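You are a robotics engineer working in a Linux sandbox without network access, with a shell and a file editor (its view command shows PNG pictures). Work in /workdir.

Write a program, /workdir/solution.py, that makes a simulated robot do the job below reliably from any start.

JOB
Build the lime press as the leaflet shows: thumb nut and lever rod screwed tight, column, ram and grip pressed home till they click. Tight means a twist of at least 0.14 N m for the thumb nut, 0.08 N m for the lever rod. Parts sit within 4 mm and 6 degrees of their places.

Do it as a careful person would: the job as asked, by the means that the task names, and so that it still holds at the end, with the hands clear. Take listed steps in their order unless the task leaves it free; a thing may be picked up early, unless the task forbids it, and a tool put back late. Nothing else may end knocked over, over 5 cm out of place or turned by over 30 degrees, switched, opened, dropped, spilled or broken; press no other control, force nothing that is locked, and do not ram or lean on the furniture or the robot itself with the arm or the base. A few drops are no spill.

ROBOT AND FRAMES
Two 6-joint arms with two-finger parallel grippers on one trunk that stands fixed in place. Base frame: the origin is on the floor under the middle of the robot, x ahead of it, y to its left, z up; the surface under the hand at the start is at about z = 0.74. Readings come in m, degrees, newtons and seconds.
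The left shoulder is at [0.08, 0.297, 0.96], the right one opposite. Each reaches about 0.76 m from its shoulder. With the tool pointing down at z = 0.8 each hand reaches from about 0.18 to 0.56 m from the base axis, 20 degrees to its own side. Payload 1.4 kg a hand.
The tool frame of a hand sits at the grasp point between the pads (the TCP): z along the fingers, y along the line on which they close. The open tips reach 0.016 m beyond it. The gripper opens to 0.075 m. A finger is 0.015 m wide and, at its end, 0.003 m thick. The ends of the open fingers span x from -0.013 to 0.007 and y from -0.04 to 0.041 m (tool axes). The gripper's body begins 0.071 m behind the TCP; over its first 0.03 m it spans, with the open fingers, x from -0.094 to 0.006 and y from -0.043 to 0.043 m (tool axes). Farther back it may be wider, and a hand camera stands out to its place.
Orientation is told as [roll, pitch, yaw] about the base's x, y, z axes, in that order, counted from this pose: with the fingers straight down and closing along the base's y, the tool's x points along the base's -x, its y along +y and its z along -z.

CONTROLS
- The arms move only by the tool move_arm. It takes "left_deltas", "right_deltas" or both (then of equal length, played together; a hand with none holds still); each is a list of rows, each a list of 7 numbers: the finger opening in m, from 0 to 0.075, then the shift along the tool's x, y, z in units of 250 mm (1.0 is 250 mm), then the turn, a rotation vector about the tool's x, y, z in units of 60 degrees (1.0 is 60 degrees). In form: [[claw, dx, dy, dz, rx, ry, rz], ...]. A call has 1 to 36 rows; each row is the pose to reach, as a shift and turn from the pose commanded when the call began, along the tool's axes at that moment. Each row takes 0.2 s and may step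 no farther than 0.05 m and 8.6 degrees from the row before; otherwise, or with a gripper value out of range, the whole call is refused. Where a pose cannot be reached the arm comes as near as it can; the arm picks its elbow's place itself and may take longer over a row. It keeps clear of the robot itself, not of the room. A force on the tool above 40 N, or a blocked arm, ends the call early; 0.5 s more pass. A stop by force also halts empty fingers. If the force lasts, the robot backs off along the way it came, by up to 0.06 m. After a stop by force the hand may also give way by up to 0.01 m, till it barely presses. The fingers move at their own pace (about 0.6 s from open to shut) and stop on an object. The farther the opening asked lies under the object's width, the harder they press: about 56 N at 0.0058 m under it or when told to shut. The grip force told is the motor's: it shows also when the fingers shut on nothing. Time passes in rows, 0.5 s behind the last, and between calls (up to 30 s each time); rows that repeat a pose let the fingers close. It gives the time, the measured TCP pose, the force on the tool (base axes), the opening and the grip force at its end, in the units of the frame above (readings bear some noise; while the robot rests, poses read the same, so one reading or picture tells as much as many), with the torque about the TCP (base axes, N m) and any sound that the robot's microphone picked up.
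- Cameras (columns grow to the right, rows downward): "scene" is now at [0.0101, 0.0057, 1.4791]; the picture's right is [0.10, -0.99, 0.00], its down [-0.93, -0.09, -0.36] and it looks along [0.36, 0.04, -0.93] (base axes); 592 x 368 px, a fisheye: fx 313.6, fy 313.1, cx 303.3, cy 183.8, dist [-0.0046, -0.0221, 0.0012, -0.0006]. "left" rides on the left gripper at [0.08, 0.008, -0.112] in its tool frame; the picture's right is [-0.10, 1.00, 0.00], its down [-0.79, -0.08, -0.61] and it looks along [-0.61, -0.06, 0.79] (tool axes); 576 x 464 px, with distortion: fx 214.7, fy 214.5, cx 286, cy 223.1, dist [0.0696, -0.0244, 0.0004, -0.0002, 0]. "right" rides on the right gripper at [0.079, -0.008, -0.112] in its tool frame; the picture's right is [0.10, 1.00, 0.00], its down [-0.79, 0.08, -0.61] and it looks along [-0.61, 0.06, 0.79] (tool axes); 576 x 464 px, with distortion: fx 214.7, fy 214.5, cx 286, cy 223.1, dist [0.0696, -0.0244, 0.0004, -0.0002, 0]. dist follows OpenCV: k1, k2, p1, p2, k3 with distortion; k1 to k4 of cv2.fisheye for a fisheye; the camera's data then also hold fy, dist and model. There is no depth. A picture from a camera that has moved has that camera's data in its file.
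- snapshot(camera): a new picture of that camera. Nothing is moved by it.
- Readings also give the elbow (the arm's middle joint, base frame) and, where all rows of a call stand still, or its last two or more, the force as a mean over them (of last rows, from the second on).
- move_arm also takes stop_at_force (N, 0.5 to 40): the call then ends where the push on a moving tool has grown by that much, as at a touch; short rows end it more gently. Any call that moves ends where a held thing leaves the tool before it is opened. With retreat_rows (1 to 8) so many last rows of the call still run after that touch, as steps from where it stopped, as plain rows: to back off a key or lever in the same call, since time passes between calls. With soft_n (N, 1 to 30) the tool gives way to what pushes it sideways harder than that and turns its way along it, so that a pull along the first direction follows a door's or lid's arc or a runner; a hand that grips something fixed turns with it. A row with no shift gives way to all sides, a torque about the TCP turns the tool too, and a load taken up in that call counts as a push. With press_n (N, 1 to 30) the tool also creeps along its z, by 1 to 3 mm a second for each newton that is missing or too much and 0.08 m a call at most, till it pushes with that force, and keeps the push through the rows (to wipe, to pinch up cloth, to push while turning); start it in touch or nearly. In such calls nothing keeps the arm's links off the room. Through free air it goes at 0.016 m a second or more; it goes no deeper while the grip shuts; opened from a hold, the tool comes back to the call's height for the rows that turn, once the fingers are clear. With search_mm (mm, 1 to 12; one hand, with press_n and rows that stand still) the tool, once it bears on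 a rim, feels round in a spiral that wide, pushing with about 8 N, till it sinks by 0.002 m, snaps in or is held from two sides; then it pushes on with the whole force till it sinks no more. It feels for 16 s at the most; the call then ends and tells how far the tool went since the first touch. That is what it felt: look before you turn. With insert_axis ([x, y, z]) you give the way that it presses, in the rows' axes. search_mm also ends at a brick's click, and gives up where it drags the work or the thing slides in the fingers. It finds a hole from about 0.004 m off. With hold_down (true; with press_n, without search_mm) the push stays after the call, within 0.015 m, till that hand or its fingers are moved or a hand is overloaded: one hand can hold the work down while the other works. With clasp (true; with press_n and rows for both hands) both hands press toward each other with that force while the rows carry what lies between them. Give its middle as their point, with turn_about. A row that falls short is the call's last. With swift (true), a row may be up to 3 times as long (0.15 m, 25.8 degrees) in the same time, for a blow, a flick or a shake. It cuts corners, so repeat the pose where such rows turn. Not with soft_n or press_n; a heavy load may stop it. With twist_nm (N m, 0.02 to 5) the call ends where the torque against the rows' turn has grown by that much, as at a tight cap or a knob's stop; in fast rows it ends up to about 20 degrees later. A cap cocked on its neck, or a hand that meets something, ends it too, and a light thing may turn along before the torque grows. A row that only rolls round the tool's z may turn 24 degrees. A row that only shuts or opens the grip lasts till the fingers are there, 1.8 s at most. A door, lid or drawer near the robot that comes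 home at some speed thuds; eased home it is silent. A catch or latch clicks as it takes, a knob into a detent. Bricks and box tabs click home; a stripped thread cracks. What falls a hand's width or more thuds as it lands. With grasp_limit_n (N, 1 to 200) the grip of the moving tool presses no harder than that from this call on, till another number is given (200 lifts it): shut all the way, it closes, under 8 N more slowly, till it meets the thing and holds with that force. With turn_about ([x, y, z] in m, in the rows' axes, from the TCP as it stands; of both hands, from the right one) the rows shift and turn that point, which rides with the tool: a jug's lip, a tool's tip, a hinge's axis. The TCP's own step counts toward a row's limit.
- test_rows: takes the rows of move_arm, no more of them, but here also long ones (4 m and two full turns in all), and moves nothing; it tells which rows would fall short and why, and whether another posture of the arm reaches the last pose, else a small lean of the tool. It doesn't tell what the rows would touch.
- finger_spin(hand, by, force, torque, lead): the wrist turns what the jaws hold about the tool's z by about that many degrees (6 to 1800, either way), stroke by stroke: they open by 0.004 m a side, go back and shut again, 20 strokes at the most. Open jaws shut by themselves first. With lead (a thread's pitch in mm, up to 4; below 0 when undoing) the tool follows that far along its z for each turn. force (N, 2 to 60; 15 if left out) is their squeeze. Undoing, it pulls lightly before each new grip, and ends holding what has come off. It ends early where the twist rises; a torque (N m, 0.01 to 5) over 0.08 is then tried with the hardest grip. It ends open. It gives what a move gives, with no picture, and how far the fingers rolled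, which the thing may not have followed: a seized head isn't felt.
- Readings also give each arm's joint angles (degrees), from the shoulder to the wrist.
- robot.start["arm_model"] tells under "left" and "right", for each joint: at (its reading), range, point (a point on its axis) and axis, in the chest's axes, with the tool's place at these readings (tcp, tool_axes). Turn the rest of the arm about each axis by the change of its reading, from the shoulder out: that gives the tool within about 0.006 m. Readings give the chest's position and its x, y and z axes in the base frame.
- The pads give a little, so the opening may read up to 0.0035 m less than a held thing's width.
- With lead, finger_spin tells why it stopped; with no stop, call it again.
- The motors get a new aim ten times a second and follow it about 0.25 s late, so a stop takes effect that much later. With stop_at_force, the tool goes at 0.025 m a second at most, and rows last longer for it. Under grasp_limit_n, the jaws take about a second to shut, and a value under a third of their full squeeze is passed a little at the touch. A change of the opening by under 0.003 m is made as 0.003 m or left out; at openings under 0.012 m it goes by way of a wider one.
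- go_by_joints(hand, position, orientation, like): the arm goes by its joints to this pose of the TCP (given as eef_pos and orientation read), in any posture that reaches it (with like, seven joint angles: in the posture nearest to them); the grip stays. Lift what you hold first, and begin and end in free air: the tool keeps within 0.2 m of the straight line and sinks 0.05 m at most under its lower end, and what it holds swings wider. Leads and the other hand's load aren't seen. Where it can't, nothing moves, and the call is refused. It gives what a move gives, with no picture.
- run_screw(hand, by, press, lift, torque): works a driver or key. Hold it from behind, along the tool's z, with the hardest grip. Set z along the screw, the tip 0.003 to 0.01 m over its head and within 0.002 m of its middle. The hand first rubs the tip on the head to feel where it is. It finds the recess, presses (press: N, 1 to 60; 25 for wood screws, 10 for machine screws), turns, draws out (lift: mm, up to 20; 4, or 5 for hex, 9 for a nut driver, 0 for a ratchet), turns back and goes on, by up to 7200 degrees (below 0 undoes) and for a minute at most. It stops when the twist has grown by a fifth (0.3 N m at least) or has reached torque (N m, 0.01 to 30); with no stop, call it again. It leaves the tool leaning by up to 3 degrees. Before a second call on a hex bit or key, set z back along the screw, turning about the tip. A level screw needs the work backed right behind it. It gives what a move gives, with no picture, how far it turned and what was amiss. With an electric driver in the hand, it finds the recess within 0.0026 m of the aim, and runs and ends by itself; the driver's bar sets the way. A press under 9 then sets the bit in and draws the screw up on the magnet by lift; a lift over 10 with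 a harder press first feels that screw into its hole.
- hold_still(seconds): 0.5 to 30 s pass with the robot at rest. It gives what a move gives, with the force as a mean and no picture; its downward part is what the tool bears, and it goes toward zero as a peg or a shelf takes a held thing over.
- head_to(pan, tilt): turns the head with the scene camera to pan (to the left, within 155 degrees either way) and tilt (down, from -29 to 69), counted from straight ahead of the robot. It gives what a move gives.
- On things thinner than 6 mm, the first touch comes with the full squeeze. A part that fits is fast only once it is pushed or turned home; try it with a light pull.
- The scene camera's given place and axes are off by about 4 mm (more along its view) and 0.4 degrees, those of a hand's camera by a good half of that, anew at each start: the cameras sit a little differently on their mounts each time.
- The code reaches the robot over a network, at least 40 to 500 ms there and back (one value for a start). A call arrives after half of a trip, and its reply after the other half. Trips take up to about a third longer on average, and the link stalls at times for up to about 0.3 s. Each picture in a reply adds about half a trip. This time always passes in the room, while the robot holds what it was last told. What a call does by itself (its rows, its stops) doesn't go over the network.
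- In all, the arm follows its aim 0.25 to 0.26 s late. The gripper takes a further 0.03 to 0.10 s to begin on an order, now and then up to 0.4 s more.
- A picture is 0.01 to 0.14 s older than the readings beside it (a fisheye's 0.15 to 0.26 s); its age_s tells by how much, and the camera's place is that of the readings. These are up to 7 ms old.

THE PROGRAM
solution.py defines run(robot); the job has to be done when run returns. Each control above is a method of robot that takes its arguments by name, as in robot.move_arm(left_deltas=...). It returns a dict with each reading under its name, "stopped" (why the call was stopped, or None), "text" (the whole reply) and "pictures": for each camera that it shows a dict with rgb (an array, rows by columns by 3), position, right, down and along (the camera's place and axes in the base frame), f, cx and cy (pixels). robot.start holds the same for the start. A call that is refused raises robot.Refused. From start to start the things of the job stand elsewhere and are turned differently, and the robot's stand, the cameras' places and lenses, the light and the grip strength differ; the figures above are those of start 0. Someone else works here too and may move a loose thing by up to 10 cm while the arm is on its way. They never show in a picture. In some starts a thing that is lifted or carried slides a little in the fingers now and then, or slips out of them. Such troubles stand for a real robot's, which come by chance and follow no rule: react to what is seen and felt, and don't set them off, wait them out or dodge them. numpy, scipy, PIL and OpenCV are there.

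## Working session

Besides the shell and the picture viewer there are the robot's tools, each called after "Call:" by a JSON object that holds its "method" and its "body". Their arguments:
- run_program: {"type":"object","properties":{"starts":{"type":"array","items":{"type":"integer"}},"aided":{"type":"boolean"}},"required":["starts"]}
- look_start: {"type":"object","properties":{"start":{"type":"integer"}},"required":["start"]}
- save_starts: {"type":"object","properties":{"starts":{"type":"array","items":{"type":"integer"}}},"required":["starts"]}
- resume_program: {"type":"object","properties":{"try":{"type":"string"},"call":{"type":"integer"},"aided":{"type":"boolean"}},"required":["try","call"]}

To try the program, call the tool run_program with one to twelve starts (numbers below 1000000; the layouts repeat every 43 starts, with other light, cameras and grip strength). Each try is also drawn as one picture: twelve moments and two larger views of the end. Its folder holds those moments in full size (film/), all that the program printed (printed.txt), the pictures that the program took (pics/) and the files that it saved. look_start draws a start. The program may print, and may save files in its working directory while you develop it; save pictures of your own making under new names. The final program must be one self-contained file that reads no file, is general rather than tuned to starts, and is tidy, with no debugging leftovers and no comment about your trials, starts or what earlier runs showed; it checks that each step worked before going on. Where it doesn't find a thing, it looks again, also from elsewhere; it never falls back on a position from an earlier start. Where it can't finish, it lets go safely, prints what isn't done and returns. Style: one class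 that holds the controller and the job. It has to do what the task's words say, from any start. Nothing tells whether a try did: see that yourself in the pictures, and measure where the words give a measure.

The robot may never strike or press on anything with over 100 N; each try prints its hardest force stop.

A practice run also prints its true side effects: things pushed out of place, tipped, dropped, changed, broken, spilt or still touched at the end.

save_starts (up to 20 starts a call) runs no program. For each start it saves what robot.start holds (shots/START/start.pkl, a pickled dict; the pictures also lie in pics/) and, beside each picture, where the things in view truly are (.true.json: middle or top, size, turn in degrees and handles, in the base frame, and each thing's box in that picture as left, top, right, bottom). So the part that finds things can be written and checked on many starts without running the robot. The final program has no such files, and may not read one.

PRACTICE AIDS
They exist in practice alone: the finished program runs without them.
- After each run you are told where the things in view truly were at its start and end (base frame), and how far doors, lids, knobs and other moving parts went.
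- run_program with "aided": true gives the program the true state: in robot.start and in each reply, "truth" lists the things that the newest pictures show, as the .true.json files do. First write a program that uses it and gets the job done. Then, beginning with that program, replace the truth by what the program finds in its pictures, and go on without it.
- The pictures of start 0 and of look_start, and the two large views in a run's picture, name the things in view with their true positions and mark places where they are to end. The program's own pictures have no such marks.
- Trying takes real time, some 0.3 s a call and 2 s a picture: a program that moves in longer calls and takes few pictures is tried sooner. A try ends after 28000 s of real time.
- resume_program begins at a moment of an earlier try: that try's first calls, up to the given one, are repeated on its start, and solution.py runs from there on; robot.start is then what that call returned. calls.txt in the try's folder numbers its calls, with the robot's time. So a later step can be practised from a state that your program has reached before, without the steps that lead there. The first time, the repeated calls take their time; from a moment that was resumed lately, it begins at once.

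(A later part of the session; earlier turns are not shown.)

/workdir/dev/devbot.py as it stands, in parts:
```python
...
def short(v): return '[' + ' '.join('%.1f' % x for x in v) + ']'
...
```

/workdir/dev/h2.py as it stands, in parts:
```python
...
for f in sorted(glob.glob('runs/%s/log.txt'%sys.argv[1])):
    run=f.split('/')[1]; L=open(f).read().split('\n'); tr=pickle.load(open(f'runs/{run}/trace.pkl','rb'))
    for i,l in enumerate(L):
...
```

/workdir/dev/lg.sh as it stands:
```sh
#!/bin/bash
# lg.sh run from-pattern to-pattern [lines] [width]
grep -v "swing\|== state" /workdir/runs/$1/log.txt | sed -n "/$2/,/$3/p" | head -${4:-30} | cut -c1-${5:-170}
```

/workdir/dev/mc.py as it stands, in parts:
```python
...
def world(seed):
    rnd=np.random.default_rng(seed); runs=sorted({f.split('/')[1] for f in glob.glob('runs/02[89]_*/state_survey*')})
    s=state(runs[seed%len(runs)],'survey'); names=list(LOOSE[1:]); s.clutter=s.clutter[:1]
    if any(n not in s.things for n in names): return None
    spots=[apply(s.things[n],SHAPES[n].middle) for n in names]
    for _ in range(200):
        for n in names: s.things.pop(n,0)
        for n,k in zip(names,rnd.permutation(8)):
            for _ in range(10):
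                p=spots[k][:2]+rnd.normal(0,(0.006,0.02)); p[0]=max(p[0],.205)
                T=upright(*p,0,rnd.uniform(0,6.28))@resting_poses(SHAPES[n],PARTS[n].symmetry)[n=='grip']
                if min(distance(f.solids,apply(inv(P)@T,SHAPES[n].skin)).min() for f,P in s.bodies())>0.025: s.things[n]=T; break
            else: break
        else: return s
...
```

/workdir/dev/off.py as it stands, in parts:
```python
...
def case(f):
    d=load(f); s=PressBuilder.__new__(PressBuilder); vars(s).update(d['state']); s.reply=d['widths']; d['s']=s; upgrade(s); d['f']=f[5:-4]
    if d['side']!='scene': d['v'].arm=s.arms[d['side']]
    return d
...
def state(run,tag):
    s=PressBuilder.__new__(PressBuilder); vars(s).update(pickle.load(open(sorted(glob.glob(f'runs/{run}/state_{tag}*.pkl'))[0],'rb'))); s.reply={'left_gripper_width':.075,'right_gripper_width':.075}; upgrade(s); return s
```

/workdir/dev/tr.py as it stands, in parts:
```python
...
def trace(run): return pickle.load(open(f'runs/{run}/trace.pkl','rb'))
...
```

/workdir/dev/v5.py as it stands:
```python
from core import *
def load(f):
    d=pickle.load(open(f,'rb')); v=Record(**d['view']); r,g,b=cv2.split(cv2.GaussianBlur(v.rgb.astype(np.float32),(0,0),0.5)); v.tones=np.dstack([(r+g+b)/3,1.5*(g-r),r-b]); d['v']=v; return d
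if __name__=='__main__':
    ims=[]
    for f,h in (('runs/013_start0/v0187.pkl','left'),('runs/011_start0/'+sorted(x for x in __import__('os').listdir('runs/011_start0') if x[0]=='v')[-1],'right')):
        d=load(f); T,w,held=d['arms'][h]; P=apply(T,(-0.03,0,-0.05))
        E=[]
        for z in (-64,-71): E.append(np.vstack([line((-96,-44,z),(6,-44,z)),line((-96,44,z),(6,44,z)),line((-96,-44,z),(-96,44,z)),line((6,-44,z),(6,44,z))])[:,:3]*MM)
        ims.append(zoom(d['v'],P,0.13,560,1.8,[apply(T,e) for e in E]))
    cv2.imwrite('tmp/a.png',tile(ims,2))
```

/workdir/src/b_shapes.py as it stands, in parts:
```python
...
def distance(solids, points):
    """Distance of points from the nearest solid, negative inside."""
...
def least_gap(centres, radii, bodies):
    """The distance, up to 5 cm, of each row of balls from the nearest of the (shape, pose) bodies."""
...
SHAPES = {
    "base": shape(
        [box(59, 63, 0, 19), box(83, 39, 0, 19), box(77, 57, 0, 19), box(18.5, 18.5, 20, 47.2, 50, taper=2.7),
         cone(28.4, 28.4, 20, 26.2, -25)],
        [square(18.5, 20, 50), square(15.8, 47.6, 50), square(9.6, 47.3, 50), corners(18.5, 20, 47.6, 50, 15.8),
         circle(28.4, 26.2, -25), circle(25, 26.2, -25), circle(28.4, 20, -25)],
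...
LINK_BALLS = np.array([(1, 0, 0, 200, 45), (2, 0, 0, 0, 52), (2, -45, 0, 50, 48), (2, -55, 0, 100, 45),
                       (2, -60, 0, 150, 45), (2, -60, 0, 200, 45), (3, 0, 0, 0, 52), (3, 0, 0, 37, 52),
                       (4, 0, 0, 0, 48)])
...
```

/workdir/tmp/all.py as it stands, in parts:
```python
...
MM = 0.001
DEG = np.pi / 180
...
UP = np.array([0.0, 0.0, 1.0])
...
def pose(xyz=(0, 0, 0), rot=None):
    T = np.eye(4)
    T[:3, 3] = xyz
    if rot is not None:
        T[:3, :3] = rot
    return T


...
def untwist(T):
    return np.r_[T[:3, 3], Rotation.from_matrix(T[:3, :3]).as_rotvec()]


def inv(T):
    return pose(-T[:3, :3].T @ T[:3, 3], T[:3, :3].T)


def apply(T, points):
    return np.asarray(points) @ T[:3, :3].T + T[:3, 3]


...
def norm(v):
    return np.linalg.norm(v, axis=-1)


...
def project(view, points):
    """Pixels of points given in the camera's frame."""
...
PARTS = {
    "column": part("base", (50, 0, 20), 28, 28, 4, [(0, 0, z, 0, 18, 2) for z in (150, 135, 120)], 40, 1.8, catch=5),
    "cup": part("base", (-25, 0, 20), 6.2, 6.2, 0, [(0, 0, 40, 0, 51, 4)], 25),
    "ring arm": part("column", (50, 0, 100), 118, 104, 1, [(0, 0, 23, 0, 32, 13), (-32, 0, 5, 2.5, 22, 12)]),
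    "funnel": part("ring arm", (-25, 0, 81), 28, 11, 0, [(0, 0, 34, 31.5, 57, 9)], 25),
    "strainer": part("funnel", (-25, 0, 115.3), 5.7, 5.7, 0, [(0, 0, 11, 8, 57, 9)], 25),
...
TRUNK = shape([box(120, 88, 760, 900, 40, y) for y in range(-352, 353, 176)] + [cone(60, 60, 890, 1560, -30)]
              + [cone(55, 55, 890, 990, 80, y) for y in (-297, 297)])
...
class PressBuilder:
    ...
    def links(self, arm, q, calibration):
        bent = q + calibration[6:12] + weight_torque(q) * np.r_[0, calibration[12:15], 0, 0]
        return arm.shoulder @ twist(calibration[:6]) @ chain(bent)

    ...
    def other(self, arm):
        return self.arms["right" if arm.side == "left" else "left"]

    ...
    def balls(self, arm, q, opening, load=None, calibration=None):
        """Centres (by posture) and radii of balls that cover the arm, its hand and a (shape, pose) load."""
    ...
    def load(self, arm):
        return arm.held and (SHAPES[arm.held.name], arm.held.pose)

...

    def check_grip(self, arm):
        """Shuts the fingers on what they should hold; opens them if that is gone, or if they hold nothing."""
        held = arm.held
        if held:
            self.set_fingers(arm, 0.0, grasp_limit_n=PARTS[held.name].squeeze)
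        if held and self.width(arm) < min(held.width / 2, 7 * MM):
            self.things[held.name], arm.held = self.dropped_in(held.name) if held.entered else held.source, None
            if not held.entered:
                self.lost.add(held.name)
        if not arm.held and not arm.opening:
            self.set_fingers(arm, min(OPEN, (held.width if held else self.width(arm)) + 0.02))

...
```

```bash
cd /workdir; cat > dev/r12.py <<'E'
from off import *
name=sys.argv[1]
for run in sorted(glob.glob('runs/'+sys.argv[2])):
    if not glob.glob(run+'/state_survey*'): continue
    s=state(run[5:],'survey'); T=pickle.load(open(run+'/trace.pkl','rb')); seat=s.things['base']@PARTS[name].seat; out=[]; on=False
    for t in T:
        if not t['held'] or t['held'][0]!=name: continue
        on|=t['who']=='probe' 
        e=untwist(inv(seat)@t['tool']@t['held'][1])*U
        if on and e[2]<PARTS[name].entry*1e3+1.5 and t['who'] not in('release','regrip','swing','check_grip'): out.append('%s%.0f'%(t['who'][:2],e[2]))
    print(run[5:].replace('start',''),' '.join(out[:16]))
E
python3 dev/r12.py "gear head" "0[23][09]_*"; python3 dev/r12.py "ring arm" "030_*"; dev/lg.sh 030_start60 "--- gear head  " "seated gear head True" 24 150 | tail -14
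```

```text
029_10 pr33 pr33 pr33 pr26 st16 sl-2
029_15 pr33 pr33 pr33 pr30 pr20 sl14 sl12 st13 sl13 sl12 st14 sl14 sl13 st13 sl-2
029_18 
029_19 pr26 st14 sl-1
029_45 
029_48 pr29 pr21 sl4 sl-3
029_51 pr33 pr26 st18 sl0
029_56 pr31 pr30 pr26 st18 sl-0
029_59 pr31 pr26 st18 sl-1
029_6 pr26 sl-0
029_60 pr31 pr27 pr17 sl-1
029_7 
030_18 pr27 st20 sl-1
030_19 pr33 pr29 pr27 st13 sl0 sl-0
030_44 pr27 sl-1
030_45 pr31 pr24 sl2 sl0 sl-0
030_46 pr28 st21 sl-1
030_47 pr25 sl-0
030_51 pr25 sl-0
030_52 pr28 pr19 sl0
030_54 pr24 sl2 sl-2
030_57 pr26 sl-3
030_60 pr32 pr33 pr32 pr33 pr32 pr32 pr31 pr30 pr29 st19 sl5 sl3 sl2 sl-0
030_7 pr31 pr33 pr24 sl14 sl12 st13 sl13 sl12 st14 sl14 sl13 st15
030_18 pr100 pr94 sl59 sl27 sl-0
030_19 pr100 pr97 sl96 sl83 st65 sl27 sl0 sl0
030_44 pr101 pr92 sl60 sl28 sl-0
030_45 pr103 pr104 pr100 pr95 sl65 sl59 sl26 sl-3
030_46 pr99 st92 sl58 sl25 sl0
030_47 pr98 sl93 sl84 st86 sl85 sl83 st73 sl35 sl3 sl-1
030_51 pr99 st88 sl53 sl20 sl-1
030_52 pr99 st88 sl53 sl19 sl-1
030_54 pr99 st89 sl56 sl23 sl-2
030_57 pr105 pr98 sl84 sl80 st82 sl56 sl19 sl7 sl5 st8 sl7 sl7 st9 sl8 sl7 st9
030_60 pr104 pr98 st89 sl52 sl17 sl-0
030_7 pr104 pr101 pr93 sl62 sl32 sl1 sl-0
--- gear head  left (1, 35, 0) score 4.5 stop None cpu 0.1 t 735.8
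   part 313 gear head error [0.6 1.4 -0.0] -> [-0.9 1.4 -0.6] P42/413 ge49/338
   load 325  est [-5.0 0.0 64.7 0.6 1.3 -0.2] true [-4.0 0.0 66.0] yaw 0 tilt 2 ba40/427 ba39/303 ge49/264 ge51/263 worth 0.47
   load 328  est [-3.7 -0.2 45.6 0.9 0.8 -0.6] true [-3.0 0.0 46.0] yaw -1 tilt 1 ba38/433 ba40/299 ge48/264 ge46/266 worth 0.43
   probe 340 [1.0 -3.9 30.1 -0.8 -0.8 -1.4] F [1.2, -0.4, 0.3] w 0.054
   press 3.5 341 [0.5 -3.5 29.2 -0.7 -0.7 -1.4] F [2.1, -2.1, 2.6] w 0.054
   stir 342 [-2.0 1.0 18.9 0.7 0.8 -0.6] F [4.4, -4.8, -1.0] w 0.0537
   lowered 345 [-1.8 0.4 2.4 0.3 -0.5 -0.6] F [-1.4, 0.7, 5.5] w 0.0537
   seated gear head False [-0.2 -0.3 4.7 0.0 0.0 0.0] true [0.0 1.0 5.0] yaw 0 tilt 2 P37/470 ge50/340 P39/306 ge42/325 P40/470 ge42/348 P40/324 ge42/
!!! trouble 357 the gear head does not sit in its place
--- gear head  right (1, 35, 0) score 5.5 stop None cpu 0.1 t 832.6
   part 360 gear head error [-0.9 -0.8 -0.3] -> [-1.8 -1.2 -1.3] P47/284 ge46/370
   lowered 366 [-1.4 -2.1 -0.1 -0.5 0.1 -0.2] F [0.7, 0.0, 2.6] w 0.0537
   seated gear head True [0.6 -0.9 1.5 1.4 -2.0 -0.2] true [0.0 0.0 2.0] yaw 0 tilt 2 P50/290 ge50/367 P52/289 ge49/367
```

```bash
cd /workdir; cat > dev/r13.py <<'E'
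from off import *
s=state(sys.argv[1],'trouble'); T=pickle.load(open(f'runs/{sys.argv[1]}/trace.pkl','rb'))
for t in T:
    if int(sys.argv[2])<=t['n']<=int(sys.argv[3]):
        a=s.arms[t['side']]; c,r=s.balls(a,t['q'][None],0.023); c,r=c[:,-9:],r[-9:]
        g={n:round(least_gap(c,r,[(SHAPES[n],P)])[0]*1e3) for n,P in s.things.items()}
        g['trunk']=round(least_gap(c,r,[(TRUNK,np.eye(4))])[0]*1e3)
        n=min(g,key=g.get); k=np.argmin(distance(SHAPES[n].solids,apply(inv(s.things[n]),c[0]))-r) if n!='trunk' else -1
        print(t['n'],t['who'],short(t['q']/DEG),short(t['tool'][:3,3]*1e3),{n:v for n,v in g.items() if v<40},k,t['F'])
        if t['n']==int(sys.argv[4]):
            L=s.links(a,t['q'],a.calibration)
            for j in(2,3,4): print('   rod top in link',j,short(apply(inv(L[j])@s.things['rod'],(0,0,.098))*1e3))
E
python3 dev/r13.py 030_start44 597 616 610; python3 - <<'E'
import sys; sys.path.insert(0,'dev')
from off import *
for t in pickle.load(open('runs/030_start60/trace.pkl','rb')):
    if 329<=t['n']<=340: print(t['n'],t['who'],short((t['aim']-t['q0'])/DEG*10),'moved',short((t['q']-t['q0'])/DEG*10),short((t['tool']@t['held'][1])[:3,3]*1e3))
print(t['friction']/DEG,t['bias']/DEG)
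E
grep -c leant runs/0[23]*/log.txt | grep -v ":0"
```

```text
597 travel [-45.3 41.0 100.8 48.3 29.7 -77.1] [220.1 -31.4 813.5] {} 8 [0.1, 0.2, 1.4]
599 slide [-45.4 41.9 101.2 45.9 29.9 -77.4] [221.6 -34.1 805.8] {} 8 [0.2, 1.6, 2.4]
600 slide [-45.5 48.3 101.8 38.7 30.1 -77.3] [221.3 -34.5 762.4] {'ring arm': 32, 'funnel': 33, 'strainer': 32, 'dome': 38} 8 [0.1, -0.3, 0.9]
601 grasp [-45.5 48.7 102.0 38.6 30.1 -77.2] [219.8 -33.0 759.6] {'ring arm': 30, 'funnel': 32, 'strainer': 31, 'dome': 38} 8 [-1.9, 0.7, 2.8]
602 grasp [-45.5 48.7 102.1 38.4 30.0 -77.1] [220.0 -32.9 759.3] {'ring arm': 30, 'funnel': 32, 'strainer': 31, 'dome': 38} 8 [-0.2, -0.3, 0.9]
603 slide [-45.4 40.9 100.7 47.6 30.1 -76.9] [221.2 -33.9 814.6] {} 8 [-0.2, -0.8, -2.0]
606 travel [-24.0 21.4 136.2 38.5 -31.3 61.2] [280.1 330.1 815.8] {} 6 [-1.8, 0.9, 0.6]
607 slide [-24.1 25.6 137.1 33.6 -31.1 61.2] [279.1 330.0 795.6] {'ram': 37} 6 [1.6, 0.6, 0.7]
608 put_down [-24.1 25.9 137.0 33.5 -30.7 61.1] [278.2 329.3 793.8] {'ram': 37} 6 [0.4, -0.2, 0.9]
609 slide [-24.1 26.4 137.4 32.0 -30.9 61.1] [279.5 329.3 790.7] {'ram': 37} 6 [-0.3, 0.1, 2.1]
611 slide [-24.2 26.8 137.2 31.5 -30.9 61.1] [281.2 328.4 789.0] {'ram': 36} 6 [-0.2, 0.2, -0.3]
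613 check_grip [-24.2 26.8 137.2 31.5 -30.9 61.1] [281.2 328.4 789.0] {'ram': 36} 6 [0.5, -0.4, -0.8]
615 check_grip [-24.2 26.8 137.2 31.5 -30.9 61.1] [281.2 328.4 789.0] {'ram': 36} 6 [0.1, 0.5, -0.5]
616 check_grip [-24.2 26.8 137.2 31.5 -30.9 61.1] [281.2 328.4 789.0] {'ram': 36} 6 [-1.2, 0.2, -0.4]
329 slide [4.4 -33.0 56.7 -65.9 -11.4 7.5] moved [0.0 -14.9 58.2 -50.9 -0.4 5.5] [490.0 -14.8 944.3]
330 slide [4.4 -24.1 15.1 -29.9 -11.0 -4.7] moved [0.6 -6.6 18.7 -16.4 0.0 -1.3] [490.3 -14.4 941.5]
331 probe [3.8 -20.5 -3.6 -18.7 -13.6 -3.5] moved [0.7 -3.1 1.4 -2.9 -0.9 -0.0] [491.3 -14.2 944.0]
332 probe [3.2 -17.4 -5.0 -19.2 -12.7 -3.4] moved [0.0 0.6 -1.0 -3.4 -2.1 -0.7] [493.1 -14.9 944.9]
333 probe [3.2 -18.0 -4.0 -6.4 1.3 -2.7] moved [0.0 -1.0 1.4 2.3 0.7 -1.2] [491.8 -14.1 944.4]
334 probe [3.2 -17.0 -5.4 -20.1 1.6 -1.5] moved [0.0 -1.3 2.3 -7.7 4.9 0.0] [492.6 -17.2 945.0]
335 probe [3.2 -15.7 -7.8 -0.8 -16.9 -1.5] moved [0.0 0.3 -0.2 5.6 -4.5 0.0] [491.8 -14.3 944.3]
336 probe [3.1 -16.0 -7.6 -17.7 -1.7 -1.5] moved [0.0 0.2 -0.9 2.5 0.0 -2.0] [491.2 -13.8 944.2]
337 probe [3.1 -16.3 -6.7 -24.3 -1.1 7.1] moved [0.0 0.2 -0.4 -11.1 -0.3 0.3] [494.8 -17.3 946.3]
338 probe [3.1 -16.5 -6.2 2.7 0.0 8.4] moved [0.0 -1.8 2.9 14.5 1.9 4.2] [489.3 -12.4 943.3]
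339 probe [3.1 -14.7 -9.2 -30.1 -1.9 4.2] moved [0.0 0.0 0.3 -17.7 1.5 2.4] [494.4 -18.1 946.2]
340 probe [7.3 -3.2 0.0 -13.5 1.7 4.0] moved [5.0 -8.2 5.4 -4.4 5.8 3.1] [493.9 -18.4 942.1]
[0.24 0.6  0.38 0.43 0.37 0.31] [ 0.07  0.09 -0.31  0.09 -0.11  0.17]
runs/027_start12/log.txt:3
runs/030_start44/log.txt:6
```

```bash
cd /workdir; grep -B2 -A1 leant runs/027_start12/log.txt | cut -c1-150 | head; python3 - <<'E'
import sys; sys.path.insert(0,'dev')
from off import *
s=state('030_start44','trouble_611'); a=s.arms['left']; L=s.links(a,a.q,a.calibration)
print(L[:,:3,3]*1e3)
for n,z in(('ram',.086),('rod',.098),('nut',.017)):
    print(n,[short(apply(inv(L[j])@s.things[n],(0,0,z))*1e3) for j in(2,3,4)])
c,r=s.balls(a,a.q[None],0.023); d=distance(TRUNK.solids,c[0])-r; print('trunk',d.min(),c[0][d.argmin()])
E
ls runs/030_start44/film runs/030_start44/pics | tail -30 | tr '\n' ' '; sed -n '608,616p' runs/030_start44/calls.txt | cut -c1-200
```

```text
   HOLD 748 grip slid [-6.8 0.7 15.1 -0.7 -19.4 0.5] error [1.9 10.0 -14.1] 88 gr43/58 gr47/61 gr61/61 gr54/59
   HOLD 750 grip slid [0.0 0.0 0.0 0.0 0.0 0.0] error [1.8 10.8 -14.2] 88 gr56/60 gr37/61
   >> 751 ['the right forearm leant on something, up to 10 N']
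   >> 752 ['the right forearm leant on something, up to 26 N']
   >> 753 ['the right forearm leant on something, up to 27 N', 'stopped in row 20 (right hand): the arm was blocked (forearm on something outside); th
!!! trouble 754 the right arm fell short: stopped in row 20 (right hand): the arm was blocked (forearm on something outside); the commanded pose is no
[[  53.25  302.59  959.4 ]
 [  71.6   294.62  959.54]
 [ 179.36  246.22 1195.63]
 [ 295.88  197.09  977.37]
 [ 280.24  204.37  905.42]
 [ 280.24  204.37  905.42]
 [ 281.46  330.06  787.97]]
ram ['[-146.5 -30.0 277.2]', '[-91.1 -30.0 -15.1]', '[-91.1 17.1 -92.4]']
rod ['[-201.6 -40.1 240.9]', '[-120.8 -40.1 -73.9]', '[-120.8 36.8 -148.8]']
nut ['[-211.7 0.8 306.6]', '[-162.3 0.8 -21.9]', '[-162.3 47.3 -83.5]']
trunk 0.07235795921700422 [0.28 0.2  0.91]
645_left.json 645_left.png 646_right.json 646_right.png 651_left.json 651_left.png 657_left.json 657_left.png 688_left.json 688_left.png 697_left.json 697_left.png 718_left.json 718_left.png 723_left.json 723_left.png 727_left.json 727_left.png 728_right.json 728_right.png 730_left.json 730_left.png 731_right.json 731_right.png 746_left.json 746_left.png 747_right.json 747_right.png 750_scene.json 750_scene.png 608 1252.0 s move_arm
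609 1253.1 s move_arm
610 1254.5 s move_arm
611 1255.3 s go_by_joints
612 1256.2 s move_arm
613 1257.0 s go_by_joints
614 1258.0 s move_arm
615 1258.8 s go_by_joints
616 1259.8 s move_arm
```

```bash
cd /workdir; ls runs/030_start44/film | tr '\n' ' '; python3 - <<'E'
import sys; sys.path.insert(0,'dev')
from off import *
s=state('027_start12','trouble_754'); T=pickle.load(open('runs/027_start12/trace.pkl','rb')); a=s.arms['right']
for t in T:
    if 751<=t['n']<=754:
        L=s.links(a,t['q'],a.calibration); c,r=s.balls(a,t['q'][None],0.023); c,r=c[:,-9:],r[-9:]
        print(short(t['q']/DEG),short(L[3,:3,3]*1e3),short(L[4,:3,3]*1e3),{n:round(g*1e3) for n,P in s.things.items() if (g:=least_gap(c,r,[(SHAPES[n],P)])[0])<.05})
# pictures of the other arm's wrist with the link balls drawn
out=[]
for f in sorted(glob.glob('runs/030_start4[46]/v*.pkl')):
    d=pickle.load(open(f,'rb'))
    if d['side']=='scene': continue
    d=case(f); s=d['s']; o=s.other(d['v'].arm); L=s.links(o,o.q,o.calibration); p=apply(inv(d['v'].pose),L[3:5,:3,3].mean(0))
    side=abs((L[3,:3,3]-d['v'].pose[:3,3])@L[3,:3,1])/norm(p)
    if p[2]>0.72*norm(p): out.append((-side/norm(p),f,d,L))
out.sort(key=lambda x:x[0]); ims=[]
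for _,f,d,L in out[:12:3]:
    im=d['v'].rgb.copy()
    for j,x,y,z,r in LINK_BALLS:
        c=apply(L[j],np.array((x,y,z))*MM); w=c-d['v'].pose[:3,3]; u=np.cross(w,UP); u/=norm(u); v=np.cross(w,u); v/=norm(v); A=np.linspace(0,6.28,30)[:,None]
        P=apply(inv(d['v'].pose),c+r*MM*(np.cos(A)*u+np.sin(A)*v))
        if P[:,2].min()>.05: cv2.polylines(im,[project(d['v'],P).astype(np.int32)],True,(255,0,255),1)
    ims.append(im[...,::-1])
print(len(out)); cv2.imwrite('tmp/a.png',np.hstack(ims[:3]))
E
```

```text
00_0s.png 01_34s.png 02_80s.png 03_161s.png 04_238s.png 05_341s.png 06_479s.png 07_683s.png 08_890s.png 09_1105s.png 10_1293s.png 11_1425s.png [45.5 57.7 52.5 84.7 9.9 -30.9] [390.4 52.9 1071.2] [379.9 41.3 998.9] {'gear head': 32, 'ram': 38, 'rod': 1}
[45.4 58.3 56.2 77.5 10.4 -30.9] [390.2 51.2 1049.8] [382.2 42.1 976.8] {'gear head': 17, 'nut': 47, 'ram': 33, 'rod': 0}
[45.0 58.1 56.1 77.5 9.9 -31.0] [392.8 48.5 1051.9] [385.0 39.8 978.8] {'gear head': 19, 'nut': 47, 'ram': 36, 'rod': 2}
91
```

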